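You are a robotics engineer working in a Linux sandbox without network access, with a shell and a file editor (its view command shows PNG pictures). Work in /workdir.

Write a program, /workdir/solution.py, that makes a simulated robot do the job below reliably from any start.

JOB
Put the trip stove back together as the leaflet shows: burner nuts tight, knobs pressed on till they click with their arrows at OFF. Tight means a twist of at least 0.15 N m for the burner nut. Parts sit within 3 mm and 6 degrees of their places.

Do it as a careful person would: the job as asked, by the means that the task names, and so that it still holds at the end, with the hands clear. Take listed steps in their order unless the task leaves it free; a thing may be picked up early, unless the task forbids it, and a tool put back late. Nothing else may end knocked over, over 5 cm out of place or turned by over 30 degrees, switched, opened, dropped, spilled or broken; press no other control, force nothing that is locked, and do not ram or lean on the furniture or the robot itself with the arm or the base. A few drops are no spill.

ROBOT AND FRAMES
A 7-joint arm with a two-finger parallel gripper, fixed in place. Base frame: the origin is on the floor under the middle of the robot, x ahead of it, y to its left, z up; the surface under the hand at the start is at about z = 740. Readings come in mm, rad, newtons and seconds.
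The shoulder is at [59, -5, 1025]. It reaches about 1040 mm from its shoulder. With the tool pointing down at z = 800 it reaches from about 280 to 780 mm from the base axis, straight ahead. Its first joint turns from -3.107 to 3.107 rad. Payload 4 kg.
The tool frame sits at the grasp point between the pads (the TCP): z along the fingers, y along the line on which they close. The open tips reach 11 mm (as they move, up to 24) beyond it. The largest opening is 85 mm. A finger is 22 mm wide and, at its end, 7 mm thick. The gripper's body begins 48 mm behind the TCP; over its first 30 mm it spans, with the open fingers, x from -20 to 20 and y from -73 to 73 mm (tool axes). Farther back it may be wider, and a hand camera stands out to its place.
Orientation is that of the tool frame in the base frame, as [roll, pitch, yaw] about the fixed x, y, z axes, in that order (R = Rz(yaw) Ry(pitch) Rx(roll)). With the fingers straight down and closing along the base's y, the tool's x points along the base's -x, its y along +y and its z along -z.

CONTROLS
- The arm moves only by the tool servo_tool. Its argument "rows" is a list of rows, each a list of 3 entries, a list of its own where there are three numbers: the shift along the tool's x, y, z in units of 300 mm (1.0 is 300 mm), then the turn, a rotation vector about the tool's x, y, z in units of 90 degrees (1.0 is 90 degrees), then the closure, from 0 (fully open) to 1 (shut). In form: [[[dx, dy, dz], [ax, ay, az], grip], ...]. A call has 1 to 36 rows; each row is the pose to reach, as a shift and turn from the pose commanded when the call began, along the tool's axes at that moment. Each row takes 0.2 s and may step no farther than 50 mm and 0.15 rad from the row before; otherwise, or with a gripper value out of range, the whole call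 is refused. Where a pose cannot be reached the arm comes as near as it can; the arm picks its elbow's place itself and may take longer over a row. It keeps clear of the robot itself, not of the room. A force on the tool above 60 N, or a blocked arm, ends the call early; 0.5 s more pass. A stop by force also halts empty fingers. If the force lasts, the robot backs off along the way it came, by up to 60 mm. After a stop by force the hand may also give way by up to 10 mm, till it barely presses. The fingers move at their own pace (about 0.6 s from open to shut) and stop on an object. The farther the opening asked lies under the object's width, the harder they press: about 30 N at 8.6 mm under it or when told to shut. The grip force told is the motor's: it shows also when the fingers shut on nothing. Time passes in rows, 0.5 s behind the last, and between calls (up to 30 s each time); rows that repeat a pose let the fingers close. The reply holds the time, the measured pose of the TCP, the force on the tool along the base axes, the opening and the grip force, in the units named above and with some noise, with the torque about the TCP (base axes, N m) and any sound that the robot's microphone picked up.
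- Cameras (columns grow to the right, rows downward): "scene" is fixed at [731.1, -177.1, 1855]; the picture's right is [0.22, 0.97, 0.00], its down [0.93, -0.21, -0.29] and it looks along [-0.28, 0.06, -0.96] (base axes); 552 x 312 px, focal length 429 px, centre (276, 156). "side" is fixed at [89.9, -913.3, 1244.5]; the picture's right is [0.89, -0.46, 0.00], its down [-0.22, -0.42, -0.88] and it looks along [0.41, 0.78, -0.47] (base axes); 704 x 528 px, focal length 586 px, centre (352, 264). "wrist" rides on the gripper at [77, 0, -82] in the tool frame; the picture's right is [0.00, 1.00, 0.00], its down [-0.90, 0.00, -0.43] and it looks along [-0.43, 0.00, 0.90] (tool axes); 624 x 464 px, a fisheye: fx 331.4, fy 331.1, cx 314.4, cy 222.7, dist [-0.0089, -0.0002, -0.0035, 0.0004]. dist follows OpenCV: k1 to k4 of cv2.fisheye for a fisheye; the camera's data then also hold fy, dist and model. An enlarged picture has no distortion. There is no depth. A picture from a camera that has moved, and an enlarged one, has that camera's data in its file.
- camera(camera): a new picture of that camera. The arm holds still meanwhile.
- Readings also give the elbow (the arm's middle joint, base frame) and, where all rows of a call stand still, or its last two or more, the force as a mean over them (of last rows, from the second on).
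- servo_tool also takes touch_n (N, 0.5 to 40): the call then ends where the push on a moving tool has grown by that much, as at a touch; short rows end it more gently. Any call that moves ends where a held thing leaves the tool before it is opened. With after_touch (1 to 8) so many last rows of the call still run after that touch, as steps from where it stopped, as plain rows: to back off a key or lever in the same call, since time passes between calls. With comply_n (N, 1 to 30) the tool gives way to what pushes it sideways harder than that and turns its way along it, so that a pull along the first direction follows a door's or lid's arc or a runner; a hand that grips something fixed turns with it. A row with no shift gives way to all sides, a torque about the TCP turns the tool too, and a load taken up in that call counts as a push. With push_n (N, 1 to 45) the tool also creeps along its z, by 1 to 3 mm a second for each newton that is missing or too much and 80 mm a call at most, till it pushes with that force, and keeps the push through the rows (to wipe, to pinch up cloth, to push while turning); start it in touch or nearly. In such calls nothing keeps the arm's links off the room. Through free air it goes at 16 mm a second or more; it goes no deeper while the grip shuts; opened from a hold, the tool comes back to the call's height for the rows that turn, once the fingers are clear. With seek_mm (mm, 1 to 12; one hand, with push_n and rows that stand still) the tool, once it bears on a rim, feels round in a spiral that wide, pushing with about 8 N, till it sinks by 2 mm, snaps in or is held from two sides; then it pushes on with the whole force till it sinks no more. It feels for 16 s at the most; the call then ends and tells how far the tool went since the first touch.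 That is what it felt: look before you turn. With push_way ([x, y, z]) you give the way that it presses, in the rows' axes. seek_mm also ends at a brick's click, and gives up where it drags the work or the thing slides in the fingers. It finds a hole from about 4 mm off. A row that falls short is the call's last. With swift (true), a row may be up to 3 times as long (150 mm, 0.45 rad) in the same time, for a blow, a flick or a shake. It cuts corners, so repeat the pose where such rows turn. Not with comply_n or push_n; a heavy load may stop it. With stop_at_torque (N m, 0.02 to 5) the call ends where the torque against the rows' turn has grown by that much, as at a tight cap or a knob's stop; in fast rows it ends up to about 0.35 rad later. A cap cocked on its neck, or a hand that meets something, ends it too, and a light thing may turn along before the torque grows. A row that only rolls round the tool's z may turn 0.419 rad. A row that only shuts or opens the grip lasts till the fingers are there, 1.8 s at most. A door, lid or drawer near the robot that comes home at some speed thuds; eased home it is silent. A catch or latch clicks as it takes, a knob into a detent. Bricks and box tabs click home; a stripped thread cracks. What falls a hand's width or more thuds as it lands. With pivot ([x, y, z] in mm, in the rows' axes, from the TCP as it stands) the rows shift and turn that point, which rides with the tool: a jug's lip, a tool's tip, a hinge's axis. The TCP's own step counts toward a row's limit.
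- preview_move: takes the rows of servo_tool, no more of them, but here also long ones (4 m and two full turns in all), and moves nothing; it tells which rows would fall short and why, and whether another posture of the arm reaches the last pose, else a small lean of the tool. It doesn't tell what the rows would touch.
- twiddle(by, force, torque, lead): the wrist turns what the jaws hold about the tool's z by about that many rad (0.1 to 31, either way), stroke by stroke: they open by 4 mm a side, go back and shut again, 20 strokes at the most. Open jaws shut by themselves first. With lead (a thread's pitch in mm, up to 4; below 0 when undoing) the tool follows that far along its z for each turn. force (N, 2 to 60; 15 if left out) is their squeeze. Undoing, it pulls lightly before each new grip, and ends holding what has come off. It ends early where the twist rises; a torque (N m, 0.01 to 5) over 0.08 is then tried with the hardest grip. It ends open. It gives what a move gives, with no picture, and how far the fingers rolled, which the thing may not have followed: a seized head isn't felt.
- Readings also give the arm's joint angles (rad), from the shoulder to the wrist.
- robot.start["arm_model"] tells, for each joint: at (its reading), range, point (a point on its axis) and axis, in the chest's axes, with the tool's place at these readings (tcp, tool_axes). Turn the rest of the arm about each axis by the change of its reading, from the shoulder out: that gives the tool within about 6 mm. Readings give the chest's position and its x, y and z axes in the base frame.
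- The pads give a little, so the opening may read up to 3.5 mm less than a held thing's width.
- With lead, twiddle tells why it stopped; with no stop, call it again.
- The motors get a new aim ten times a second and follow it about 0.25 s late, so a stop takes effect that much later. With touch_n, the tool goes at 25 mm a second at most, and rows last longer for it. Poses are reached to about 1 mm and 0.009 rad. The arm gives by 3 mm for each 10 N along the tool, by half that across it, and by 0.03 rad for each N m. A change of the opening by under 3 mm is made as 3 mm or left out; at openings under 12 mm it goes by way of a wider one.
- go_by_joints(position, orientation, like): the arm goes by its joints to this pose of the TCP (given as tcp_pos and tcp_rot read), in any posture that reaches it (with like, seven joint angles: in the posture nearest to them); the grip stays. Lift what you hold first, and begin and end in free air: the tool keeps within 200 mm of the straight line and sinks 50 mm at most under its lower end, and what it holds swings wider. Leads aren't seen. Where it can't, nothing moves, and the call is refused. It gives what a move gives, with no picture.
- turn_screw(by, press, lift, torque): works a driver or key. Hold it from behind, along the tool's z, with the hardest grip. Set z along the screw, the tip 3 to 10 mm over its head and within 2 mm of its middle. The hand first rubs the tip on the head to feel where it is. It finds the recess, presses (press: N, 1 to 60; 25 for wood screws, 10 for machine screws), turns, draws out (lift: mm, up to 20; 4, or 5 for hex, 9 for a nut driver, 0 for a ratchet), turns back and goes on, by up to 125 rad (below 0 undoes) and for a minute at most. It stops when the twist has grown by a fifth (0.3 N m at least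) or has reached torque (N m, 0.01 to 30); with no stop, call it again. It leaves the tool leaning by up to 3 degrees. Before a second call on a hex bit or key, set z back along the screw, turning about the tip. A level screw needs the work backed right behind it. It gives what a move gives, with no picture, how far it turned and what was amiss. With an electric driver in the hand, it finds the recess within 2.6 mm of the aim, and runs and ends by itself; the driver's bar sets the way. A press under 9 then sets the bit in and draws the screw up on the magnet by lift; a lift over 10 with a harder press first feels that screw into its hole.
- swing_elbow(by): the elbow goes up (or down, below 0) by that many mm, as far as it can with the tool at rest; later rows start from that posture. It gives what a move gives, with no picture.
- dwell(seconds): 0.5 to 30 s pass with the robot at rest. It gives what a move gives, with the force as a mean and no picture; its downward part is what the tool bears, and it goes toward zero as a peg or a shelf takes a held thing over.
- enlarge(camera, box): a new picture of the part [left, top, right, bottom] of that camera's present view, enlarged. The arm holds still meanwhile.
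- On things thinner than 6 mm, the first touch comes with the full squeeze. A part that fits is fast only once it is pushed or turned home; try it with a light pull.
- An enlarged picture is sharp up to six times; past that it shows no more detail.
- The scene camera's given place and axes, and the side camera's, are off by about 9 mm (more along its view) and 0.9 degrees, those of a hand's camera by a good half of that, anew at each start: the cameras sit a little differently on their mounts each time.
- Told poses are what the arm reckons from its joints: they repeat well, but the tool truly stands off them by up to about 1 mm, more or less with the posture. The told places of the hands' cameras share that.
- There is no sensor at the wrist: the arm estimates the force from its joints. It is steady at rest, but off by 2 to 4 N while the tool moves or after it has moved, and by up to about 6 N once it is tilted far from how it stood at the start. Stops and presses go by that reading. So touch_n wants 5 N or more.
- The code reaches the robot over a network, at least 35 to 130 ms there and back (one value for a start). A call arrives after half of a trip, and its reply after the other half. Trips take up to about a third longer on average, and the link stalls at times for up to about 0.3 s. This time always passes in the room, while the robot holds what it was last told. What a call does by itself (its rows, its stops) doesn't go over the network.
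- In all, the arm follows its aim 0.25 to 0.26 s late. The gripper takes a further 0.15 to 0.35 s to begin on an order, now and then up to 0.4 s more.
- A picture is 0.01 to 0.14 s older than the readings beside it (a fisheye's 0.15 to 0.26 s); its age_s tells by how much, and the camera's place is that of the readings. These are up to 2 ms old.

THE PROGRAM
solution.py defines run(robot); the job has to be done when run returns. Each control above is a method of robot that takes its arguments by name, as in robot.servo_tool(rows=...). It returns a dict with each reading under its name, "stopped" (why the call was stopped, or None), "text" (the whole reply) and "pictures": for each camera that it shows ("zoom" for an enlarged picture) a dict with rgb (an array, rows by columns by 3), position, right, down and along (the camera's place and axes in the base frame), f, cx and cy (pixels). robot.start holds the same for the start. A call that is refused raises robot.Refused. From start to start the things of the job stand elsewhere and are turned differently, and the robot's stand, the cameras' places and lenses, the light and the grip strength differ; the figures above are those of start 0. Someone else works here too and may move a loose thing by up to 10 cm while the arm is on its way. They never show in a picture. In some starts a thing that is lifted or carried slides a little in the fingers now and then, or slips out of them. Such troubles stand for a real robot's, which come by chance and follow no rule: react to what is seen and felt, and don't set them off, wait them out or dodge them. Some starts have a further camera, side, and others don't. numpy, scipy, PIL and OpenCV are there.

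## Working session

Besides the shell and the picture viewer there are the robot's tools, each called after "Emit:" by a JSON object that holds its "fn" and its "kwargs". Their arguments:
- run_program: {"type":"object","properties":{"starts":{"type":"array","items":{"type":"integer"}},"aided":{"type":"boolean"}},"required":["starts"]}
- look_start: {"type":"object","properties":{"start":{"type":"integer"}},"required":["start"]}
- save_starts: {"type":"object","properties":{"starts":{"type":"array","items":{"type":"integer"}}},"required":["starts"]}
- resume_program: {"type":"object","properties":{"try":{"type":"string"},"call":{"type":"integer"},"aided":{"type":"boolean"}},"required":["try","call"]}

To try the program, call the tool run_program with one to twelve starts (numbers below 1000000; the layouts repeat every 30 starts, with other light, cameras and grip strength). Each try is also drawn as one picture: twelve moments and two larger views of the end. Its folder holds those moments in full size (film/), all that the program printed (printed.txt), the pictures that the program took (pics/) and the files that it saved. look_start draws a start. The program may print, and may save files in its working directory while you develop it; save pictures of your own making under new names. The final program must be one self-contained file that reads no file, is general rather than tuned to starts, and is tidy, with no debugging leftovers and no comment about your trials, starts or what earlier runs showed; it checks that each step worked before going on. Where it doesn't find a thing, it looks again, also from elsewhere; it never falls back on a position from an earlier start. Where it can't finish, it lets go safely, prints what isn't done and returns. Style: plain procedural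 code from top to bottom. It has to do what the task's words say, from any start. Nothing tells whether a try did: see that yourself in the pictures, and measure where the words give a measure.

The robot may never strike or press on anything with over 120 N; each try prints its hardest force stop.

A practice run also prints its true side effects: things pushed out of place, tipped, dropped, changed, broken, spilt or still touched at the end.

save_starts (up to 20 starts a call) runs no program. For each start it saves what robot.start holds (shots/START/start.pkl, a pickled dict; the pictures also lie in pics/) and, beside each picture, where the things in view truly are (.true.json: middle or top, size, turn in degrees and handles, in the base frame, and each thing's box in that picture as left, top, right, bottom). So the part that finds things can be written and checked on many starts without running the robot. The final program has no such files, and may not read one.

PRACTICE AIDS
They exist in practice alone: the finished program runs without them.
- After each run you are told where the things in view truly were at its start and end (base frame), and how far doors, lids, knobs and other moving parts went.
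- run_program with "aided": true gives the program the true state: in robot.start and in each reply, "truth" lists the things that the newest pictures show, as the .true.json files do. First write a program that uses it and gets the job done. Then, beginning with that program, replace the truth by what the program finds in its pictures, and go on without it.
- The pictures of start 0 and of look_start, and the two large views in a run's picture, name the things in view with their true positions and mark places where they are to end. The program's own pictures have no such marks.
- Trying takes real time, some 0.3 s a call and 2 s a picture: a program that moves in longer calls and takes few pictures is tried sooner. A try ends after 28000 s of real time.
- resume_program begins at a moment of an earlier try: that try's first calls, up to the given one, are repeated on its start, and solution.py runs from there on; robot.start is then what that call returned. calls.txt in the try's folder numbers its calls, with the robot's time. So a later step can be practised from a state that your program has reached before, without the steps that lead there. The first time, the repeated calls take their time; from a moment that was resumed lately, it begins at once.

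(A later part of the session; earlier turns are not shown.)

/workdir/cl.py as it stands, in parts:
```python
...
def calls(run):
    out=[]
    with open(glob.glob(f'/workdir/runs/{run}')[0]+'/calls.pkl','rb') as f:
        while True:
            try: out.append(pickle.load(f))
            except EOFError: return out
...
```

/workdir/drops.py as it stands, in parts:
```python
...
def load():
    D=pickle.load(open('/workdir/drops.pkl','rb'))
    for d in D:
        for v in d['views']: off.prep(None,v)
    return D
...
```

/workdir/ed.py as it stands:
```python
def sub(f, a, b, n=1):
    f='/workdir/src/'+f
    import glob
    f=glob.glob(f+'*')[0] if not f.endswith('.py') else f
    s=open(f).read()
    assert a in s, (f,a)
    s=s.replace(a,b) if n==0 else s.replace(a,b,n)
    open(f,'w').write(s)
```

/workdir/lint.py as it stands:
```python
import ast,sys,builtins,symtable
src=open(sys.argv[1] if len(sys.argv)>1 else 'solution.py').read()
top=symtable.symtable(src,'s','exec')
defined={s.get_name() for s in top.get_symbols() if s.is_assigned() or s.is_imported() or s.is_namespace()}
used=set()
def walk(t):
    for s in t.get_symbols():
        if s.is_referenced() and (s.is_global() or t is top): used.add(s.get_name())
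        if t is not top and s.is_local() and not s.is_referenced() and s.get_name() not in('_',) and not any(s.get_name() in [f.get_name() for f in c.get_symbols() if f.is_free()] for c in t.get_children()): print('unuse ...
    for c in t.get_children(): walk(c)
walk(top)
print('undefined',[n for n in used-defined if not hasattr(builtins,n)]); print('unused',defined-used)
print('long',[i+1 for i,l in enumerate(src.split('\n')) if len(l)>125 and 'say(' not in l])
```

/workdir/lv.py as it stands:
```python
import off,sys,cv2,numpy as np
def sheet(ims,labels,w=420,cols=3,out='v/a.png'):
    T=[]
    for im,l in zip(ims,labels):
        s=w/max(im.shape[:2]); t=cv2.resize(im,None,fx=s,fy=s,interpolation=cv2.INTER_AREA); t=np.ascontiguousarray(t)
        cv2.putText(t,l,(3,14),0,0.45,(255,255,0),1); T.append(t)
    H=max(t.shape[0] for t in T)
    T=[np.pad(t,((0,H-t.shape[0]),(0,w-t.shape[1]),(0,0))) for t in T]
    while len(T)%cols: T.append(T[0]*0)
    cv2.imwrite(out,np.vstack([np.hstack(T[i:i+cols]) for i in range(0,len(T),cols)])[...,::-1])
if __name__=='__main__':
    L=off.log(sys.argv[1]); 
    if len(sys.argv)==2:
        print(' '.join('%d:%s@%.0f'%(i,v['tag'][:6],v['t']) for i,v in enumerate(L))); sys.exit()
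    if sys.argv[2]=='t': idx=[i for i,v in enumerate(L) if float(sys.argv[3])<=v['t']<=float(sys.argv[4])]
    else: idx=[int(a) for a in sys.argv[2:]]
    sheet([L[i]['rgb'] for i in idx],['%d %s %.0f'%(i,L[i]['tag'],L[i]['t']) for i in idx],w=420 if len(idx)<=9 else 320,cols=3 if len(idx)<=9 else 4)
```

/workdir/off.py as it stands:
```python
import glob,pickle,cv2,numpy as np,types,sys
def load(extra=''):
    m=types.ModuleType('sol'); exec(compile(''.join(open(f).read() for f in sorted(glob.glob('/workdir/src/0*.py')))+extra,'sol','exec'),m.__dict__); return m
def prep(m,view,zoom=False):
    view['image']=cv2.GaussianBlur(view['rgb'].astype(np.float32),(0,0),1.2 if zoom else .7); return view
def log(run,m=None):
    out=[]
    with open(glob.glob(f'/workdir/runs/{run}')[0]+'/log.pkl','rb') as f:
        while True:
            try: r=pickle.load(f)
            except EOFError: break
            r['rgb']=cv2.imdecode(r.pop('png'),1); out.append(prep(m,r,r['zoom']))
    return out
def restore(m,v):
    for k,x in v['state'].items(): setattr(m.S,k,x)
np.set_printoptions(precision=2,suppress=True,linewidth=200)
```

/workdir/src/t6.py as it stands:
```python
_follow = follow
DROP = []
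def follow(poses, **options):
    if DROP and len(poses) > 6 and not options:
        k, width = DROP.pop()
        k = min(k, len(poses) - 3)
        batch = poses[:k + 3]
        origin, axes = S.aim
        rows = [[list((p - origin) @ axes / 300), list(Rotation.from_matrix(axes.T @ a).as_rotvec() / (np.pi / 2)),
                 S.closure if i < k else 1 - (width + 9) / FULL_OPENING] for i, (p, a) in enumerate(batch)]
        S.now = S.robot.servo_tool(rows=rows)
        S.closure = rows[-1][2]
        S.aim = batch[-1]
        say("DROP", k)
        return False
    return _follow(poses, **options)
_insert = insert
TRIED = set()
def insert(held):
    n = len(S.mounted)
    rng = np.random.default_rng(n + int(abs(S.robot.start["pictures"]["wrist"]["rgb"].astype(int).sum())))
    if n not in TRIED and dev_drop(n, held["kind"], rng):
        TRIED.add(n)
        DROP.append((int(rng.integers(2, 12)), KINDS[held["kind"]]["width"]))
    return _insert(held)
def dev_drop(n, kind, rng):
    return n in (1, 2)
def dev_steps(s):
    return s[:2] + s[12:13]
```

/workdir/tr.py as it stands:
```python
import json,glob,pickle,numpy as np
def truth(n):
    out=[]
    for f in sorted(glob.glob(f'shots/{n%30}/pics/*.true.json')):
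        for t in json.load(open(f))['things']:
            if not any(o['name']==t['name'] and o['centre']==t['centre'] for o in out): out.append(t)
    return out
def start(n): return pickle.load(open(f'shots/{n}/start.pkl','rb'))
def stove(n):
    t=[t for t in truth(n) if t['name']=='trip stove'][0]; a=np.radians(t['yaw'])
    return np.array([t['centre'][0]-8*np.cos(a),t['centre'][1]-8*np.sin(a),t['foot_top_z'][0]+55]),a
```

Emit:
{"fn": "run_program", "kwargs": {"starts": [0,2,3,5,8,9,10,11], "aided": true}}

```text
start 0: the program ran to its end; ended at 255 s after 158 calls; force stops 0; side effects: none; picture: runs/022_start0/film.png
truly, at the start (base frame, mm): trip stove middle [445.0, -108.0, 792.0], turned -91.0 degrees; drip pan middle [270.0, 202.0, 748.0], turned -94.0 degrees; brass flame ring middle [509.0, 430.0, 744.0], turned -61.0 degrees; copper simmer ring middle [329.0, 337.0, 744.0], turned 71.0 degrees; copper simmer ring middle [628.0, 204.0, 744.0], turned -11.0 degrees; black burner plate middle [254.0, -57.0, 744.0], turned -88.0 degrees; brass flame ring middle [289.0, 422.0, 744.0], turned -12.0 degrees; black burner plate middle [256.0, -145.0, 744.0], turned 19.0 degrees; drip pan middle [410.0, 215.0, 748.0], turned -163.0 degrees; iron grate bar middle [310.0, -382.0, 779.0], turned -90.0 degrees; iron grate bar middle [310.0, -424.0, 779.0], turned -90.0 degrees; green windscreen middle [471.0, -450.0, 802.0], turned -90.0 degrees; green windscreen middle [425.0, -450.0, 802.0], turned -90.0 degrees; iron grate bar middle [310.0, -466.0, 779.0], turned -90.0 degrees; iron grate bar middle [310.0, -508.0, 779.0], turned -90.0 degrees; green windscreen middle [551.0, -450.0, 802.0], turned -90.0 degrees
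truly, at the end (base frame, mm): trip stove middle [445.0, -108.0, 792.0], turned -91.0 degrees; drip pan middle [459.0, -196.0, 803.0], turned -94.0 degrees; brass flame ring middle [509.0, 430.0, 744.0], turned -61.0 degrees; copper simmer ring middle [329.0, 337.0, 744.0], turned 71.0 degrees; copper simmer ring middle [628.0, 204.0, 744.0], turned -11.0 degrees; black burner plate middle [254.0, -57.0, 744.0], turned -88.0 degrees; brass flame ring middle [289.0, 422.0, 744.0], turned -12.0 degrees; black burner plate middle [256.0, -145.0, 744.0], turned 19.0 degrees; drip pan middle [461.0, -5.0, 803.0], turned -164.0 degrees; iron grate bar middle [460.0, -51.0, 826.0], turned -91.0 degrees; iron grate bar middle [310.0, -424.0, 779.0], turned -90.0 degrees; green windscreen middle [471.0, -450.0, 802.0], turned -90.0 degrees; green windscreen middle [425.0, -450.0, 802.0], turned -90.0 degrees; iron grate bar middle [310.0, -466.0, 779.0], turned -90.0 degrees; iron grate bar middle [310.0, -508.0, 779.0], turned -90.0 degrees; green windscreen middle [551.0, -450.0, 802.0], turned -90.0 degrees
[  96.5] DROP 10
[  98.5] LOST drip pan None
[ 101.2] NOT SEATED drip pan
[ 128.1] FALLEN drip pan [-157.28    7.19    0.1 ] tilt 3 score 0.76 False
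[ 172.4] FALLEN drip pan [-314.33  -36.39  -54.93] tilt 3 score 0.72 True
[ 211.9] DROP 3
[ 214.0] LOST grate bar None
The stove is put together.

start 2: the program ran to its end; ended at 225 s after 140 calls; force stops 0; side effects: none; picture: runs/022_start2/film.png
truly, at the start (base frame, mm): trip stove middle [444.0, 349.0, 792.0], turned -44.0 degrees; drip pan middle [99.0, 458.0, 748.0], turned -47.0 degrees; brass flame ring middle [48.0, 571.0, 744.0], turned -107.0 degrees; copper simmer ring middle [154.0, 761.0, 744.0], turned 148.0 degrees; copper simmer ring middle [432.0, 722.0, 744.0], turned 157.0 degrees; black burner plate middle [298.0, 202.0, 744.0], turned 28.0 degrees; brass flame ring middle [28.0, 681.0, 744.0], turned 0.0 degrees; black burner plate middle [438.0, 76.0, 744.0], turned 138.0 degrees; drip pan middle [200.0, 540.0, 748.0], turned -37.0 degrees; iron grate bar middle [525.0, 55.0, 779.0], turned -45.0 degrees; iron grate bar middle [554.0, 26.0, 779.0], turned -45.0 degrees; green windscreen middle [687.0, 121.0, 802.0], turned -45.0 degrees; green windscreen middle [654.0, 89.0, 802.0], turned -45.0 degrees; iron grate bar middle [584.0, -4.0, 779.0], turned -45.0 degrees; iron grate bar middle [614.0, -34.0, 779.0], turned -45.0 degrees; green windscreen middle [743.0, 178.0, 802.0], turned -45.0 degrees
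truly, at the end (base frame, mm): trip stove middle [444.0, 349.0, 792.0], turned -44.0 degrees; drip pan middle [518.0, 300.0, 803.0], turned -47.0 degrees; brass flame ring middle [48.0, 571.0, 744.0], turned -107.0 degrees; copper simmer ring middle [154.0, 761.0, 744.0], turned 148.0 degrees; copper simmer ring middle [432.0, 722.0, 744.0], turned 157.0 degrees; black burner plate middle [298.0, 202.0, 744.0], turned 28.0 degrees; brass flame ring middle [28.0, 681.0, 744.0], turned 0.0 degrees; black burner plate middle [438.0, 76.0, 744.0], turned 138.0 degrees; drip pan middle [380.0, 431.0, 803.0], turned 2.0 degrees; iron grate bar middle [412.0, 399.0, 826.0], turned -44.0 degrees; iron grate bar middle [554.0, 26.0, 779.0], turned -45.0 degrees; green windscreen middle [687.0, 121.0, 802.0], turned -45.0 degrees; green windscreen middle [654.0, 89.0, 802.0], turned -45.0 degrees; iron grate bar middle [584.0, -4.0, 779.0], turned -45.0 degrees; iron grate bar middle [614.0, -34.0, 779.0], turned -45.0 degrees; green windscreen middle [743.0, 178.0, 802.0], turned -45.0 degrees
[ 100.8] DROP 6
[ 102.8] LOST drip pan None
[ 105.8] NOT SEATED drip pan
[ 135.1] FALLEN drip pan [-269.77  -20.16  -55.51] tilt 4 score 0.78 True
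[ 178.4] DROP 4
[ 180.5] LOST grate bar None
The stove is put together.

start 3: the program ran to its end; ended at 318 s after 196 calls; force stops 0; side effects: none; picture: runs/022_start3/film.png
truly, at the start (base frame, mm): trip stove middle [524.0, -98.0, 792.0], turned -94.0 degrees; drip pan middle [336.0, 218.0, 748.0], turned -85.0 degrees; brass flame ring middle [321.0, 381.0, 744.0], turned -125.0 degrees; copper simmer ring middle [493.0, 436.0, 744.0], turned -141.0 degrees; copper simmer ring middle [640.0, 297.0, 744.0], turned 149.0 degrees; black burner plate middle [322.0, -295.0, 744.0], turned -135.0 degrees; brass flame ring middle [727.0, 208.0, 744.0], turned -161.0 degrees; black burner plate middle [317.0, -143.0, 744.0], turned -96.0 degrees; drip pan middle [473.0, 199.0, 748.0], turned -87.0 degrees; iron grate bar middle [360.0, -382.0, 779.0], turned -90.0 degrees; iron grate bar middle [360.0, -424.0, 779.0], turned -90.0 degrees; green windscreen middle [521.0, -450.0, 802.0], turned -90.0 degrees; green windscreen middle [475.0, -450.0, 802.0], turned -90.0 degrees; iron grate bar middle [360.0, -466.0, 779.0], turned -90.0 degrees; iron grate bar middle [360.0, -508.0, 779.0], turned -90.0 degrees; green windscreen middle [601.0, -450.0, 802.0], turned -90.0 degrees
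truly, at the end (base frame, mm): trip stove middle [524.0, -98.0, 792.0], turned -94.0 degrees; drip pan middle [534.0, -186.0, 803.0], turned -85.0 degrees; brass flame ring middle [321.0, 381.0, 744.0], turned -125.0 degrees; copper simmer ring middle [493.0, 436.0, 744.0], turned -141.0 degrees; copper simmer ring middle [640.0, 297.0, 744.0], turned 149.0 degrees; black burner plate middle [322.0, -295.0, 744.0], turned -135.0 degrees; brass flame ring middle [727.0, 208.0, 744.0], turned -161.0 degrees; black burner plate middle [317.0, -143.0, 744.0], turned -96.0 degrees; drip pan middle [546.0, 4.0, 803.0], turned -142.0 degrees; iron grate bar middle [543.0, -41.0, 826.0], turned 86.0 degrees; iron grate bar middle [360.0, -424.0, 779.0], turned -90.0 degrees; green windscreen middle [521.0, -450.0, 802.0], turned -90.0 degrees; green windscreen middle [475.0, -450.0, 802.0], turned -90.0 degrees; iron grate bar middle [360.0, -466.0, 779.0], turned -90.0 degrees; iron grate bar middle [360.0, -508.0, 779.0], turned -90.0 degrees; green windscreen middle [601.0, -450.0, 802.0], turned -90.0 degrees
[  94.2] DROP 6
[  96.1] LOST drip pan None
[  98.8] NOT SEATED drip pan
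[ 126.2] FALLEN drip pan [-276.06  -31.72  -55.37] tilt 2 score 0.84 True
[ 168.8] DROP 10
[ 170.8] LOST grate bar None
[ 214.1] FALLEN lying bar [ 111.87 -109.19    1.79] tilt 14 score 0.82 False
[ 267.1] FALLEN lying bar [-329.83  -60.    -56.31] tilt 4 score 0.75 True
[ 282.9] stand (0, 0) -0.5771148764796408 [-2.8, 0.6, 3.9] None
The stove is put together.

start 5: the program ran to its end; ended at 175 s after 92 calls; force stops 0; side effects: none; picture: runs/022_start5/film.png
truly, at the start (base frame, mm): trip stove middle [464.0, -154.0, 792.0], turned -91.0 degrees; drip pan middle [265.0, 156.0, 748.0], turned -95.0 degrees; brass flame ring middle [277.0, 377.0, 744.0], turned 121.0 degrees; copper simmer ring middle [497.0, 253.0, 744.0], turned -166.0 degrees; copper simmer ring middle [602.0, 257.0, 744.0], turned 61.0 degrees; black burner plate middle [278.0, -326.0, 744.0], turned 85.0 degrees; brass flame ring middle [421.0, 288.0, 744.0], turned 78.0 degrees; black burner plate middle [243.0, -156.0, 744.0], turned 96.0 degrees; drip pan middle [392.0, 162.0, 748.0], turned 92.0 degrees; iron grate bar middle [310.0, -432.0, 779.0], turned -90.0 degrees; iron grate bar middle [310.0, -474.0, 779.0], turned -90.0 degrees; green windscreen middle [471.0, -500.0, 802.0], turned -90.0 degrees; green windscreen middle [425.0, -500.0, 802.0], turned -90.0 degrees; iron grate bar middle [310.0, -516.0, 779.0], turned -90.0 degrees; iron grate bar middle [310.0, -558.0, 779.0], turned -90.0 degrees; green windscreen middle [551.0, -500.0, 802.0], turned -90.0 degrees
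truly, at the end (base frame, mm): trip stove middle [464.0, -154.0, 792.0], turned -91.0 degrees; drip pan middle [478.0, -242.0, 803.0], turned -95.0 degrees; brass flame ring middle [277.0, 377.0, 744.0], turned 121.0 degrees; copper simmer ring middle [497.0, 253.0, 744.0], turned -166.0 degrees; copper simmer ring middle [602.0, 257.0, 744.0], turned 61.0 degrees; black burner plate middle [278.0, -326.0, 744.0], turned 85.0 degrees; brass flame ring middle [421.0, 288.0, 744.0], turned 78.0 degrees; black burner plate middle [243.0, -156.0, 744.0], turned 96.0 degrees; drip pan middle [403.0, 74.0, 789.0], turned 39.0 degrees; iron grate bar middle [310.0, -432.0, 779.0], turned -90.0 degrees; iron grate bar middle [310.0, -474.0, 779.0], turned -90.0 degrees; green windscreen middle [471.0, -500.0, 802.0], turned -90.0 degrees; green windscreen middle [425.0, -500.0, 802.0], turned -90.0 degrees; iron grate bar middle [310.0, -516.0, 779.0], turned -90.0 degrees; iron grate bar middle [310.0, -558.0, 779.0], turned -90.0 degrees; green windscreen middle [551.0, -500.0, 802.0], turned -90.0 degrees
[  95.5] DROP 6
[  97.5] LOST drip pan None
Stopped: no loose drip pan was found.
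Not mounted: drip pan, grate bar

start 8: the program ran to its end; ended at 360 s after 229 calls; force stops 0; side effects: none; picture: runs/022_start8/film.png
truly, at the start (base frame, mm): trip stove middle [505.0, -106.0, 792.0], turned -94.0 degrees; drip pan middle [306.0, 198.0, 748.0], turned -90.0 degrees; brass flame ring middle [305.0, 341.0, 744.0], turned -117.0 degrees; copper simmer ring middle [626.0, 372.0, 744.0], turned -76.0 degrees; copper simmer ring middle [505.0, 463.0, 744.0], turned -98.0 degrees; black burner plate middle [294.0, -35.0, 744.0], turned -91.0 degrees; brass flame ring middle [478.0, 347.0, 744.0], turned -41.0 degrees; black burner plate middle [277.0, -257.0, 744.0], turned -173.0 degrees; drip pan middle [435.0, 215.0, 748.0], turned -88.0 degrees; iron grate bar middle [360.0, -382.0, 779.0], turned -90.0 degrees; iron grate bar middle [360.0, -424.0, 779.0], turned -90.0 degrees; green windscreen middle [521.0, -450.0, 802.0], turned -90.0 degrees; green windscreen middle [475.0, -450.0, 802.0], turned -90.0 degrees; iron grate bar middle [360.0, -466.0, 779.0], turned -90.0 degrees; iron grate bar middle [360.0, -508.0, 779.0], turned -90.0 degrees; green windscreen middle [601.0, -450.0, 802.0], turned -90.0 degrees
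truly, at the end (base frame, mm): trip stove middle [505.0, -106.0, 792.0], turned -94.0 degrees; drip pan middle [513.0, -193.0, 803.0], turned -88.0 degrees; brass flame ring middle [305.0, 341.0, 744.0], turned -117.0 degrees; copper simmer ring middle [626.0, 372.0, 744.0], turned -76.0 degrees; copper simmer ring middle [505.0, 463.0, 744.0], turned -98.0 degrees; black burner plate middle [294.0, -35.0, 744.0], turned -91.0 degrees; brass flame ring middle [478.0, 347.0, 744.0], turned -41.0 degrees; black burner plate middle [277.0, -257.0, 744.0], turned -173.0 degrees; drip pan middle [527.0, -4.0, 803.0], turned -79.0 degrees; iron grate bar middle [523.0, -49.0, 826.0], turned 86.0 degrees; iron grate bar middle [360.0, -424.0, 779.0], turned -90.0 degrees; green windscreen middle [521.0, -450.0, 802.0], turned -90.0 degrees; green windscreen middle [475.0, -450.0, 802.0], turned -90.0 degrees; iron grate bar middle [360.0, -466.0, 779.0], turned -90.0 degrees; iron grate bar middle [360.0, -508.0, 779.0], turned -90.0 degrees; green windscreen middle [601.0, -450.0, 802.0], turned -90.0 degrees
[ 106.6] DROP 9
[ 108.6] LOST drip pan None
[ 111.3] NOT SEATED drip pan
[ 139.1] FALLEN drip pan [-187.79  -29.59   10.31] tilt 17 score 0.88 False
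[ 185.3] FALLEN drip pan [-308.99  -90.34  -55.49] tilt 6 score 0.82 True
[ 224.4] DROP 9
[ 226.4] LOST grate bar None
[ 256.0] FALLEN lying bar [155.22 -91.04  -0.19] tilt 2 score 0.81 False
[ 302.2] FALLEN lying bar [-329.73  -18.19  -56.44] tilt 5 score 0.69 True
[ 319.3] stand (0, 0) -0.5591418994551987 [-3.3, -0.6, 2.8] None
The stove is put together.

start 9: the program ran to its end; ended at 248 s after 154 calls; force stops 0; side effects: none; picture: runs/022_start9/film.png
truly, at the start (base frame, mm): trip stove middle [482.0, -91.0, 792.0], turned -93.0 degrees; drip pan middle [271.0, 248.0, 748.0], turned -86.0 degrees; brass flame ring middle [390.0, 324.0, 744.0], turned -14.0 degrees; copper simmer ring middle [490.0, 429.0, 744.0], turned -27.0 degrees; copper simmer ring middle [513.0, 358.0, 744.0], turned -23.0 degrees; black burner plate middle [263.0, -287.0, 744.0], turned 40.0 degrees; brass flame ring middle [392.0, 408.0, 744.0], turned -23.0 degrees; black burner plate middle [250.0, -116.0, 744.0], turned -15.0 degrees; drip pan middle [413.0, 218.0, 748.0], turned -90.0 degrees; iron grate bar middle [310.0, -382.0, 779.0], turned -90.0 degrees; iron grate bar middle [310.0, -424.0, 779.0], turned -90.0 degrees; green windscreen middle [471.0, -450.0, 802.0], turned -90.0 degrees; green windscreen middle [425.0, -450.0, 802.0], turned -90.0 degrees; iron grate bar middle [310.0, -466.0, 779.0], turned -90.0 degrees; iron grate bar middle [310.0, -508.0, 779.0], turned -90.0 degrees; green windscreen middle [551.0, -450.0, 802.0], turned -90.0 degrees
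truly, at the end (base frame, mm): trip stove middle [482.0, -91.0, 792.0], turned -93.0 degrees; drip pan middle [493.0, -179.0, 803.0], turned -85.0 degrees; brass flame ring middle [390.0, 324.0, 744.0], turned -14.0 degrees; copper simmer ring middle [490.0, 429.0, 744.0], turned -27.0 degrees; copper simmer ring middle [513.0, 358.0, 744.0], turned -23.0 degrees; black burner plate middle [263.0, -287.0, 744.0], turned 40.0 degrees; brass flame ring middle [392.0, 408.0, 744.0], turned -23.0 degrees; black burner plate middle [250.0, -116.0, 744.0], turned -15.0 degrees; drip pan middle [502.0, 11.0, 803.0], turned -88.0 degrees; iron grate bar middle [499.0, -34.0, 826.0], turned 87.0 degrees; iron grate bar middle [310.0, -424.0, 779.0], turned -90.0 degrees; green windscreen middle [471.0, -450.0, 802.0], turned -90.0 degrees; green windscreen middle [425.0, -450.0, 802.0], turned -90.0 degrees; iron grate bar middle [310.0, -466.0, 779.0], turned -90.0 degrees; iron grate bar middle [310.0, -508.0, 779.0], turned -90.0 degrees; green windscreen middle [551.0, -450.0, 802.0], turned -90.0 degrees
[ 102.2] DROP 11
[ 104.1] LOST drip pan None
[ 106.8] NOT SEATED drip pan
[ 126.6] DROP 11
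[ 128.6] LOST grate bar None
[ 149.4] FALLEN lying bar [129.09 -97.94   2.81] tilt 7 score 0.81 False
[ 193.9] FALLEN lying bar [-331.88  -20.79  -55.87] tilt 11 score 0.74 True
[ 209.9] stand (0, 0) -0.5472847206676761 [2.4, -0.9, 0.3] None
The stove is put together.

start 10: the program ran to its end; ended at 918 s after 635 calls; force stops 1, the hardest at 76 N; side effects: none; picture: runs/022_start10/film.png
truly, at the start (base frame, mm): trip stove middle [354.0, 446.0, 792.0], turned -44.0 degrees; drip pan middle [1.0, 508.0, 748.0], turned -43.0 degrees; brass flame ring middle [-136.0, 658.0, 744.0], turned 97.0 degrees; copper simmer ring middle [32.0, 689.0, 744.0], turned -138.0 degrees; copper simmer ring middle [237.0, 740.0, 744.0], turned 27.0 degrees; black burner plate middle [219.0, 282.0, 744.0], turned -155.0 degrees; brass flame ring middle [-27.0, 643.0, 744.0], turned -45.0 degrees; black burner plate middle [287.0, 209.0, 744.0], turned -5.0 degrees; drip pan middle [99.0, 624.0, 748.0], turned -42.0 degrees; iron grate bar middle [454.0, 126.0, 779.0], turned -45.0 degrees; iron grate bar middle [484.0, 96.0, 779.0], turned -45.0 degrees; green windscreen middle [616.0, 192.0, 802.0], turned -45.0 degrees; green windscreen middle [583.0, 159.0, 802.0], turned -45.0 degrees; iron grate bar middle [513.0, 67.0, 779.0], turned -45.0 degrees; iron grate bar middle [543.0, 37.0, 779.0], turned -45.0 degrees; green windscreen middle [672.0, 248.0, 802.0], turned -45.0 degrees
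truly, at the end (base frame, mm): trip stove middle [354.0, 446.0, 792.0], turned -44.0 degrees; drip pan middle [427.0, 397.0, 803.0], turned -43.0 degrees; brass flame ring middle [-136.0, 658.0, 744.0], turned 97.0 degrees; copper simmer ring middle [32.0, 691.0, 744.0], turned -137.0 degrees; copper simmer ring middle [237.0, 740.0, 744.0], turned 27.0 degrees; black burner plate middle [219.0, 282.0, 744.0], turned -155.0 degrees; brass flame ring middle [-27.0, 643.0, 744.0], turned -45.0 degrees; black burner plate middle [287.0, 209.0, 744.0], turned -5.0 degrees; drip pan middle [289.0, 527.0, 803.0], turned -44.0 degrees; iron grate bar middle [142.0, 533.0, 800.0], turned 26.0 degrees; iron grate bar middle [322.0, 497.0, 826.0], turned -43.0 degrees; green windscreen middle [616.0, 192.0, 802.0], turned -45.0 degrees; green windscreen middle [583.0, 159.0, 802.0], turned -45.0 degrees; iron grate bar middle [513.0, 67.0, 779.0], turned -45.0 degrees; iron grate bar middle [543.0, 37.0, 779.0], turned -45.0 degrees; green windscreen middle [672.0, 248.0, 802.0], turned -45.0 degrees
[  98.6] DROP 7
[ 101.2] LOST drip pan None
[ 104.0] NOT SEATED drip pan
[ 132.4] FALLEN drip pan [-200.23  -10.8    -0.02] tilt 0 score 0.84 False
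[ 175.1] FALLEN drip pan [-299.93  -46.87  -54.18] tilt 1 score 0.92 True
[ 214.2] DROP 5
[ 216.1] LOST grate bar None
[ 243.5] FALLEN lying bar [ 220.11 -147.37  -55.02] tilt 2 score 0.80 True
[ 289.8] FALLEN lying bar [-331.07  -18.16  -54.36] tilt 14 score 0.83 False
[ 331.1] FALLEN lying bar [-330.23  -19.1   -57.09] tilt 5 score 0.73 True
[ 351.8] stand (0, 0) 2.735489920734949 [0.4, -2.0, -0.7] None
[ 390.3] FALLEN lying bar [-130.45  -41.07    6.55] tilt 6 score 0.83 False
[ 438.7] FALLEN lying bar [-341.87   17.51  -40.57] tilt 12 score 0.83 False
[ 484.6] FALLEN lying bar [-331.53  -20.22  -57.3 ] tilt 5 score 0.74 True
[ 509.4] stand (0, 0) 14.408143999272397 [1.0, -1.4, 1.1] stopped in row 5: the force on the tool 
[ 519.2] stand (2.5, 0) 14.708143999272465 [1.0, -0.2, 1.0] stopped in row 4: the force on the tool 
[ 528.1] stand (-2.5, 0) 3.7081439992724654 [-1.5, -3.4, 3.4] None
[ 534.7] stand (0, 2.5) 14.708143999272465 [2.3, -1.7, -1.6] stopped in row 5: the force on the tool 
[ 543.2] stand (0, -2.5) 3.908143999272397 [0.0, -3.2, 0.9] None
[ 549.8] stand (5, 0) 14.608143999272443 [0.9, -1.1, -0.6] stopped in row 5: the force on the tool 
[ 558.6] stand (-5, 0) 3.308143999272488 [2.3, -3.3, 3.1] None
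[ 589.4] FALLEN lying bar [-160.46  -14.53    7.62] tilt 7 score 0.86 False
[ 635.1] FALLEN lying bar [-321.14   -1.36  -54.38] tilt 16 score 0.79 False
[ 677.0] FALLEN lying bar [-330.68  -19.51  -57.47] tilt 5 score 0.69 True
[ 698.4] stand (0, 0) 1.5940073773543872 [-0.4, -3.1, 1.1] None
[ 744.2] NOT SEATED grate bar
[ 778.8] FALLEN grate bar [-37.34  15.62   7.22] tilt 15 score 0.82 False
[ 841.7] NOT SEATED grate bar
[ 876.6] FALLEN grate bar [-67.93  14.56   8.17] tilt 15 score 0.83 False
The stove is put together.

start 11: the program ran to its end; ended at 212 s after 137 calls; force stops 0; side effects: none; picture: runs/022_start11/film.png
truly, at the start (base frame, mm): trip stove middle [492.0, -147.0, 792.0], turned -87.0 degrees; drip pan middle [321.0, 185.0, 748.0], turned -72.0 degrees; brass flame ring middle [395.0, 349.0, 744.0], turned -120.0 degrees; copper simmer ring middle [605.0, 359.0, 744.0], turned -123.0 degrees; copper simmer ring middle [300.0, 378.0, 744.0], turned -48.0 degrees; black burner plate middle [306.0, -133.0, 744.0], turned -92.0 degrees; brass flame ring middle [477.0, 253.0, 744.0], turned 7.0 degrees; black burner plate middle [281.0, -355.0, 744.0], turned 171.0 degrees; drip pan middle [466.0, 155.0, 748.0], turned -90.0 degrees; iron grate bar middle [360.0, -432.0, 779.0], turned -90.0 degrees; iron grate bar middle [360.0, -474.0, 779.0], turned -90.0 degrees; green windscreen middle [521.0, -500.0, 802.0], turned -90.0 degrees; green windscreen middle [475.0, -500.0, 802.0], turned -90.0 degrees; iron grate bar middle [360.0, -516.0, 779.0], turned -90.0 degrees; iron grate bar middle [360.0, -558.0, 779.0], turned -90.0 degrees; green windscreen middle [601.0, -500.0, 802.0], turned -90.0 degrees
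truly, at the end (base frame, mm): trip stove middle [492.0, -147.0, 792.0], turned -87.0 degrees; drip pan middle [511.0, -234.0, 803.0], turned -72.0 degrees; brass flame ring middle [395.0, 349.0, 744.0], turned -120.0 degrees; copper simmer ring middle [605.0, 359.0, 744.0], turned -123.0 degrees; copper simmer ring middle [300.0, 378.0, 744.0], turned -48.0 degrees; black burner plate middle [306.0, -133.0, 744.0], turned -92.0 degrees; brass flame ring middle [477.0, 253.0, 744.0], turned 7.0 degrees; black burner plate middle [281.0, -355.0, 744.0], turned 171.0 degrees; drip pan middle [503.0, -44.0, 803.0], turned -20.0 degrees; iron grate bar middle [505.0, -89.0, 826.0], turned -87.0 degrees; iron grate bar middle [360.0, -474.0, 779.0], turned -90.0 degrees; green windscreen middle [521.0, -500.0, 802.0], turned -90.0 degrees; green windscreen middle [475.0, -500.0, 802.0], turned -90.0 degrees; iron grate bar middle [360.0, -516.0, 779.0], turned -90.0 degrees; iron grate bar middle [360.0, -558.0, 779.0], turned -90.0 degrees; green windscreen middle [601.0, -500.0, 802.0], turned -90.0 degrees
[  97.3] DROP 4
[  99.2] LOST drip pan None
[ 101.9] NOT SEATED drip pan
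[ 128.7] FALLEN drip pan [-272.09   -6.    -55.06] tilt 2 score 0.84 True
[ 167.8] DROP 2
[ 169.7] LOST grate bar None
The stove is put together.
```

```bash
cd /workdir; sed -n '/214.2/,$p' runs/022_start10/say.txt | grep -v "^ \|search" | cut -c1-230; for s in 3 8 9; do grep -A3 "standing" runs/022_start$s/say.txt | cut -c1-200; done
```

```text
[ 214.2] DROP 5
[ 214.2] unsure grate bar 19.2 0.0
[ 215.1] unsure grate bar 19.2 0.0
[ 216.1] LOST grate bar None
[ 225.9] there grate bar True [-1.76  5.7   1.88] 0.21
[ 243.5] FALLEN lying bar [ 220.11 -147.37  -55.02] tilt 2 score 0.80 True
[ 252.4] grasp lying bar short -0.7  lean -0.00 open 28 FALLEN
[ 253.7] shut 13.2 27.7 [-0.6, -1.8, 1.2]
[ 289.8] FALLEN lying bar [-331.07  -18.16  -54.36] tilt 14 score 0.83 False
[ 297.8] grasp lying bar short 3.4  lean -0.00 open 28 FALLEN
[ 299.1] shut 13.2 27.5 [2.3, -2.7, 3.2]
[ 331.1] FALLEN lying bar [-330.23  -19.1   -57.09] tilt 5 score 0.73 True
[ 337.5] grasp lying bar short -0.0  lean -0.20 open 28 FALLEN
[ 338.9] shut 12.8 27.8 [0.0, -1.0, -0.6]
[ 350.1] standing [-10.82 -25.9  -12.18] [ 0.71 -2.27  0.12] [1.822, 1.723, 1.328, 0.279, 0.061, 2.053, -0.248]
[ 351.8] stand (0, 0) 2.735489920734949 [0.4, -2.0, -0.7] None
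[ 355.5] HEARD servo_tool : thud
[ 367.0] there grate bar True [-1.04 -1.48 -1.65] 0.18
[ 390.3] FALLEN lying bar [-130.45  -41.07    6.55] tilt 6 score 0.83 False
[ 400.0] grasp lying bar short -0.7  lean -0.00 open 28 FALLEN
[ 401.1] shut 12.8 27.6 [5.3, 1.3, -0.6]
[ 438.7] FALLEN lying bar [-341.87   17.51  -40.57] tilt 12 score 0.83 False
[ 447.6] grasp lying bar short 0.4  lean -0.00 open 28 FALLEN
[ 448.8] shut 13.2 28.2 [1.6, -1.1, 0.8]
[ 484.6] FALLEN lying bar [-331.53  -20.22  -57.3 ] tilt 5 score 0.74 True
[ 495.0] grasp lying bar short 0.1  lean -0.20 open 28 FALLEN
[ 496.2] shut 13.2 28.2 [0.1, 0.3, 2.0]
[ 507.6] standing [  1.45 -23.37  -1.18] [ 1.34 -4.31  0.3 ] [1.766, 1.66, 0.766, 0.218, 0.55, 2.051, -0.204]
[ 509.4] stand (0, 0) 14.408143999272397 [1.0, -1.4, 1.1] stopped in row 5: the force on the tool changed by as much as was asked; the commanded pose now lies on the row's line, as far along as the tool got
[ 517.8] standing [  0.72 -24.41  -1.16] [ 1.05 -3.94  0.29] [1.773, 1.663, 0.845, 0.225, 0.478, 2.049, -0.194]
[ 519.2] stand (2.5, 0) 14.708143999272465 [1.0, -0.2, 1.0] stopped in row 4: the force on the tool changed by as much as was asked; the commanded pose now lies on the row's line, as far along as the tool got
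[ 526.5] standing [ -1.22 -25.77  -2.64] [ 1.34 -3.98  0.06] [1.791, 1.691, 1.22, 0.199, 0.126, 2.059, -0.141]
[ 528.1] stand (-2.5, 0) 3.7081439992724654 [-1.5, -3.4, 3.4] None
[ 533.2] standing [ -3.17 -23.47  -2.5 ] [ 0.93 -3.91  0.08] [1.801, 1.7, 1.285, 0.222, 0.066, 2.046, -0.136]
[ 534.7] stand (0, 2.5) 14.708143999272465 [2.3, -1.7, -1.6] stopped in row 5: the force on the tool changed by as much as was asked; the commanded pose now lies on the row's line, as far along as the tool got
[ 541.6] standing [ -0.98 -26.53  -2.3 ] [ 1.01 -3.67  0.21] [1.789, 1.658, 0.904, 0.25, 0.419, 2.042, -0.192]
[ 543.2] stand (0, -2.5) 3.908143999272397 [0.0, -3.2, 0.9] None
[ 548.3] standing [ -1.78 -23.84  -1.31] [ 0.98 -3.27  0.09] [1.805, 1.695, 1.265, 0.244, 0.082, 2.039, -0.14]
[ 549.8] stand (5, 0) 14.608143999272443 [0.9, -1.1, -0.6] stopped in row 5: the force on the tool changed by as much as was asked; the commanded pose now lies on the row's line, as far along as the tool got
[ 556.7] standing [ -0.85 -24.69  -1.16] [ 1.52 -4.54 -0.18] [1.775, 1.669, 0.855, 0.197, 0.469, 2.061, -0.194]
[ 558.6] stand (-5, 0) 3.308143999272488 [2.3, -3.3, 3.1] None
[ 589.4] FALLEN lying bar [-160.46  -14.53    7.62] tilt 7 score 0.86 False
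[ 599.1] grasp lying bar short -0.6  lean -0.00 open 21 FALLEN
[ 600.4] shut 12.8 28.0 [2.7, 0.1, 0.2]
[ 635.1] FALLEN lying bar [-321.14   -1.36  -54.38] tilt 16 score 0.79 False
[ 643.0] grasp lying bar short 4.4 stopped in row 5: th lean -0.00 open 28 FALLEN
[ 644.9] shut 13.2 27.9 [-0.2, 0.3, -0.3]
[ 677.0] FALLEN lying bar [-330.68  -19.51  -57.47] tilt 5 score 0.69 True
[ 684.7] grasp lying bar short -0.5  lean -0.20 open 28 FALLEN
[ 685.8] shut 12.8 27.5 [1.7, 0.9, 0.4]
[ 696.7] standing [-14.09 -24.72 -17.88] [ 0.37 -1.01 -0.14] [1.82, 1.726, 1.321, 0.293, 0.07, 2.054, -0.255]
[ 698.4] stand (0, 0) 1.5940073773543872 [-0.4, -3.1, 1.1] None
[ 701.9] HEARD servo_tool : thud
[ 713.4] there grate bar True [-1.82 -3.07 -2.86] 0.17
[ 724.4] grasp grate bar short 0.2  lean -0.00 open 26 
[ 725.6] shut 10.5 28.1 [-0.6, 0.5, -0.1]
[ 734.4] end grate bar [0.32 1.87 0.  ] 1.00
[ 739.2] settled [ 0.02 -0.19 18.61] [0.28 0.13 0.28]
[ 741.2] insert grate bar (0, 0) gap 5.6 [3.98 1.97] [0.8, -1.3, 0.4] 10.0 stopped in row 6: th
[ 744.2] NOT SEATED grate bar
[ 754.0] there grate bar True [-0.    2.67  5.4 ] 0.70
[ 778.8] FALLEN grate bar [-37.34  15.62   7.22] tilt 15 score 0.82 False
[ 790.2] grasp grate bar short -0.1  lean -0.00 open 26 FALLEN
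[ 791.4] shut 10.8 28.2 [-2.0, -0.6, -0.8]
[ 804.0] end grate bar [-0.4   2.77 -0.  ] 1.00
[ 804.0] stood gap 5.3 [-0.7   0.   64.25] [-0.96  0.   65.68] 9.5
[ 807.9] end grate bar [-0.2   1.94 -0.  ] 0.95
[ 813.4] settled [-0.22 -0.31 20.19] [ 0.06 -0.12  0.13]
[ 815.2] insert grate bar (0, 0) gap 10.6 [2.83 1.28] [4.3, 1.0, -2.8] 10.0 stopped in row 6: th
[ 827.4] end grate bar [-0.12  2.72  0.  ] 1.00
[ 827.4] stood gap 4.2 [-1.07  0.   65.68] [-1.06  0.   65.28] 9.5
[ 830.3] end grate bar [0.   2.64 0.  ] 1.00
[ 836.5] settled [ 0.25 -0.35 20.2 ] [0.22 0.01 0.31]
[ 838.7] insert grate bar (0, 0) gap 5.2 [3.92 1.98] [-0.2, -1.1, -0.6] 10.0 stopped in row 6: th
[ 841.7] NOT SEATED grate bar
[ 851.5] there grate bar True [0.81 3.32 4.96] 0.58
[ 876.6] FALLEN grate bar [-67.93  14.56   8.17] tilt 15 score 0.83 False
[ 886.8] grasp grate bar short -0.1  lean -0.00 open 26 FALLEN
[ 888.0] shut 13.2 27.9 [1.7, -2.3, -0.6]
[ 900.6] end grate bar [-0.28  1.92  0.  ] 1.00
[ 900.6] stood gap 4.4 [ 0.2   0.   65.76] [-0.03  0.   64.18] 9.5
[ 903.5] end grate bar [-0.15  1.9   0.  ] 1.00
[ 909.0] settled [-0.21  0.36 20.  ] [-0.13  0.02  0.27]
[ 910.8] insert grate bar (0, 0) gap -0.2 [-0.2   0.31] [-1.6, -2.3, 5.9] 10.0 
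[ 914.6] there grate bar False [0.03 0.5  0.  ] 0.97
[ 281.4] standing [ -0.37 -23.26  -0.22] [ 0.15  0.09 -0.33] [0.838, 1.311, 0.269, 1.25, 0.913, 1.719, -0.955]
[ 282.9] stand (0, 0) -0.5771148764796408 [-2.8, 0.6, 3.9] None
[ 294.6] there grate bar True [ 0.08 -0.21 -0.4 ] 0.71
[ 300.2] grasp grate bar short -1.4  lean -0.00 open 26 
[ 317.7] standing [ -0.37 -23.42   0.01] [ 0.04  0.36 -0.07] [0.862, 1.299, 0.288, 1.316, 0.876, 1.7, -0.988]
[ 319.3] stand (0, 0) -0.5591418994551987 [-3.3, -0.6, 2.8] None
[ 331.3] there grate bar True [-0.    0.68 -0.17] 0.76
[ 339.5] grasp grate bar short 0.2  lean -0.00 open 26 
[ 208.2] standing [  0.28 -23.69  -0.08] [-0.09  0.04  0.34] [1.093, 1.344, 0.602, 1.389, 0.628, 1.534, -0.846]
[ 209.9] stand (0, 0) -0.5472847206676761 [2.4, -0.9, 0.3] None
[ 222.1] there grate bar True [-0.03 -4.89 -0.68] 0.74
[ 230.7] grasp grate bar short 0.6  lean -0.00 open 26 
```

```bash
cd /workdir && python3 lv.py 022_start5 t 97 130 && cp v/a.png v/b.png && python3 lv.py 022_start10 t 325 400
```

```text
(no output)
```

View /workdir/v/b.png

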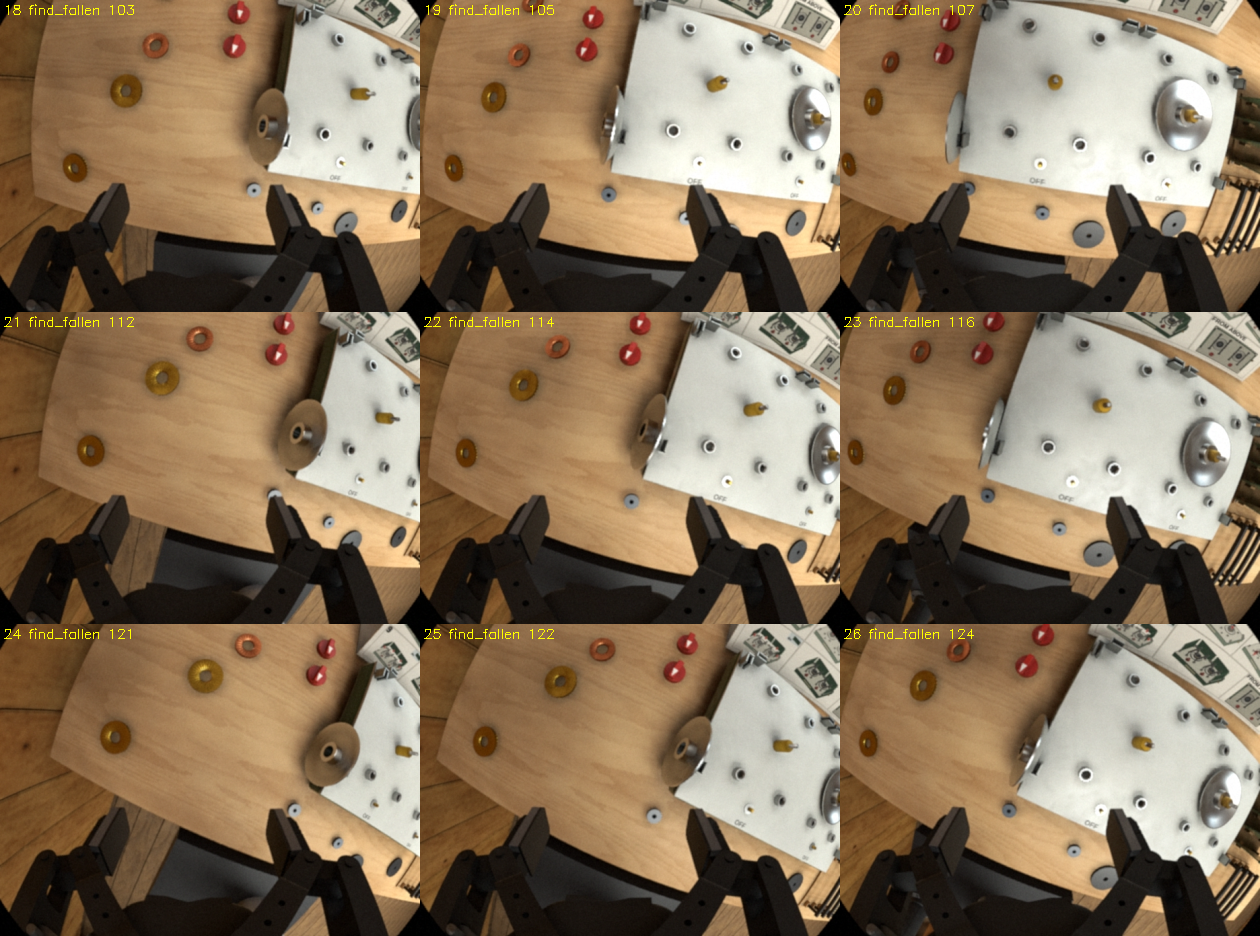

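```bash
cd /workdir && cat tc.py; python3 - <<'EOF'
import pickle,numpy as np
np.set_printoptions(precision=2,suppress=True,linewidth=200)
with open('runs/022_start10/calls.pkl','rb') as h:
    while True:
        try: n,k,r=pickle.load(h)
        except Exception: break
        if r['stopped'] and ('60' in r['stopped'] or 'block' in r['stopped'] or 'asked' not in r['stopped']) or 733<r['t']<745 or 900<r['t']<912: print('%.1f'%r['t'],n,len(k.get('rows',[])),r['tcp_pos'],r['tcp_rot'],r['ft_force'],r['joint angles'],(r['stopped'] or '')[:150])
EOF
grep -h "^.\{9\}end grate" runs/022_start{0,2,3,8,9,11}/say.txt; python3 - <<'EOF'
import tr,numpy as np,json,glob,pickle
for n in range(30):
    try: t=json.load(open(glob.glob(f'/workdir/shots/{n}/pics/*scene*.true.json')[0]))
    except Exception as e: print(n,e); continue
    t=t if isinstance(t,list) else t.get('things',t)
    s=[x for x in t if 'stove' in x['name']][0]
    a=np.radians(s['yaw']); R=np.array([[np.cos(a),-np.sin(a)],[np.sin(a),np.cos(a)]])
    d=(np.array([60,0])-s['centre'][:2])@R+[8,0]
    need=[l for l in np.arange(0.2,1,0.05) if np.linalg.norm([-135-333*np.cos(l)-d[0],15-333*np.sin(l)-d[1],173])<665][0]
    print(n,d.round(),'%.2f'%need,end=' | ')
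EOF
```

```text
from cl import *
import sys
run,a,b=sys.argv[1],float(sys.argv[2]),float(sys.argv[3])
for name,k,r in calls(run):
    if a<r['t']<b:
        t,rel=held(r)
        print(r['t'],name[:5],len(k.get('rows',[])),r['tcp_pos'],r['tcp_rot'],r['grip_width'],r['ft_force'],'j7 %.1f'%r['joint angles'][6],'' if t is None else '%s t%d h%d'%(rel,t['tilt'],t['foot_top_z'][1]-t['foot_top_z'][0]),(r['stopped'] or '')[11:50])
561.9 servo_tool 6 [255.4, 559.1, 854.9] [1.639, 0.042, 1.105] [1.5, -3.4, 4.1] [1.88, 1.698, 1.211, 0.452, 0.11, 1.878, -0.264] stopped in row 4: the force on the tool passed its limit at 76 N (the readings are from after the stop); the commanded pose is now the measured one
564.0 servo_tool 12 [190.8, 601.1, 831.5] [2.253, -0.021, 1.182] [2.8, -0.9, 0.7] [1.88, 1.319, 0.639, 0.689, 0.194, 1.578, -0.435] stopped in row 5: the held thing left the tool; the commanded pose is now the measured one
733.5 servo_tool 31 [301.2, 486.2, 905.5] [-3.127, -0.002, 0.908] [0.4, -0.2, -2.4] [1.159, 0.667, 0.103, 1.37, -0.086, 1.107, -0.133] 
734.4 servo_tool 2 [321.9, 497.4, 900.8] [-3.127, -0.002, 0.908] [1.3, -0.9, -1.2] [1.131, 0.714, 0.101, 1.293, -0.089, 1.136, -0.11] 
735.4 servo_tool 1 [322.1, 497.4, 899.3] [-3.127, -0.002, 0.908] [1.3, -0.4, -0.6] [1.131, 0.716, 0.101, 1.295, -0.089, 1.131, -0.11] 
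736.9 servo_tool 5 [322.1, 497.4, 878.7] [-3.127, 0.0, 0.908] [-0.9, 1.0, -0.1] [1.129, 0.738, 0.098, 1.321, -0.089, 1.082, -0.108] 
737.7 servo_tool 1 [322.1, 497.5, 879.1] [-3.127, -0.002, 0.908] [-1.0, 1.0, -0.1] [1.129, 0.738, 0.098, 1.321, -0.089, 1.082, -0.108] 
738.4 servo_tool 1 [322.2, 496.6, 880.4] [-3.128, -0.002, 0.866] [1.9, 1.8, -1.2] [1.133, 0.735, 0.108, 1.325, -0.098, 1.082, -0.143] 
739.2 servo_tool 1 [323.3, 495.8, 878.3] [-3.128, 0.0, 0.855] [0.7, 1.0, -1.2] [1.131, 0.737, 0.11, 1.326, -0.099, 1.08, -0.148] 
741.2 servo_tool 6 [326.8, 498.0, 865.3] [-3.127, -0.007, 0.845] [0.8, -1.3, 0.4] [1.141, 0.756, 0.131, 1.337, -0.117, 1.045, -0.143] stopped in row 6: the force on the tool changed by as much as was asked; the commanded pose now lies on the row's line, as far along as the tool got
742.3 servo_tool 1 [326.7, 498.0, 865.3] [-3.127, -0.007, 0.845] [0.4, -1.5, 0.2] [1.141, 0.756, 0.131, 1.337, -0.117, 1.047, -0.143] 
743.3 servo_tool 2 [326.6, 497.6, 923.9] [-3.127, -0.008, 0.845] [0.6, 0.8, -3.0] [1.141, 0.691, 0.133, 1.258, -0.103, 1.187, -0.155] 
744.2 servo_tool 2 [326.6, 497.5, 923.4] [-3.129, -0.007, 0.845] [0.6, 0.8, -2.8] [1.14, 0.693, 0.131, 1.257, -0.103, 1.189, -0.155] 
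900.6 servo_tool 2 [340.0, 441.4, 858.7] [3.14, -0.007, 0.873] [0.5, 1.1, -1.2] [0.99, 0.682, -0.023, 1.51, 0.021, 0.942, -0.148] 
903.5 servo_tool 11 [322.4, 496.4, 900.2] [3.14, -0.007, 0.873] [-0.1, 0.1, -3.6] [1.066, 0.714, -0.03, 1.297, 0.024, 1.126, -0.229] 
904.5 servo_tool 1 [322.4, 496.3, 898.6] [3.14, -0.006, 0.872] [-0.2, -0.5, -1.9] [1.066, 0.716, -0.03, 1.299, 0.024, 1.122, -0.229] 
906.0 servo_tool 5 [322.6, 496.6, 877.8] [3.14, -0.006, 0.872] [-1.1, -0.2, -2.9] [1.066, 0.74, -0.031, 1.325, 0.026, 1.073, -0.23] 
906.8 servo_tool 1 [322.6, 496.8, 878.4] [3.14, -0.007, 0.872] [-1.1, -0.2, -2.9] [1.066, 0.738, -0.031, 1.325, 0.026, 1.073, -0.23] 
907.5 servo_tool 1 [322.5, 496.9, 878.5] [3.131, 0.002, 0.846] [-1.3, -1.3, -3.8] [1.077, 0.745, -0.021, 1.309, 0.026, 1.093, -0.258] 
908.2 servo_tool 1 [322.7, 496.7, 879.3] [3.131, 0.002, 0.838] [-2.3, -0.9, -4.1] [1.079, 0.744, -0.017, 1.309, 0.024, 1.093, -0.265] 
909.0 servo_tool 1 [321.8, 497.3, 878.7] [3.131, 0.002, 0.838] [-2.2, -0.3, -4.0] [1.08, 0.745, -0.017, 1.309, 0.024, 1.093, -0.267] 
910.8 servo_tool 6 [322.1, 497.4, 858.5] [3.131, -0.005, 0.826] [-1.6, -2.3, 5.9] [1.082, 0.764, -0.014, 1.342, 0.024, 1.031, -0.281] 
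[ 241.8] end grate bar [ 0.65 -0.75  0.  ] 1.00
[ 211.5] end grate bar [ 0.44 -1.01 -0.  ] 1.00
[ 305.9] end grate bar [ 0.06 -0.08 -0.  ] 1.00
[ 345.0] end grate bar [0.02 0.58 0.  ] 1.00
[ 236.2] end grate bar [ 0.58 -0.05 -0.  ] 1.00
[ 196.6] end grate bar [-0.16  0.93 -0.  ] 1.00
0 [ -93. -387.] 0.20 | 1 [  16. -442.] 0.20 | 2 [ -26. -518.] 0.20 | 3 [ -57. -470.] 0.20 | 4 [-129. -428.] 0.20 | 5 [-139. -407.] 0.20 | 6 [ -49. -468.] 0.20 | 7 [ -18. -432.] 0.20 | 8 [ -67. -451.] 0.20 | 9 [ -61. -426.] 0.20 | 10 [ 106. -525.] 0.55 | 11 [-161. -424.] 0.20 | 12 [-158. -513.] 0.20 | 13 [  53. -375.] 0.20 | 14 [-154. -486.] 0.20 | 15 [ -94. -500.] 0.20 | 16 [-179. -438.] 0.20 | 17 [-130. -476.] 0.20 | 18 [ -75. -466.] 0.20 | 19 [ -35. -444.] 0.20 | 20 [-138. -455.] 0.20 | 21 [ -94. -474.] 0.20 | 22 [ -80. -505.] 0.20 | 23 [  10. -559.] 0.40 | 24 [  15. -505.] 0.30 | 25 [ -55. -463.] 0.20 | 26 [-191. -436.] 0.20 | 27 [ -11. -445.] 0.20 | 28 [  48. -491.] 0.35 | 29 [ -99. -389.] 0.20 | 
```

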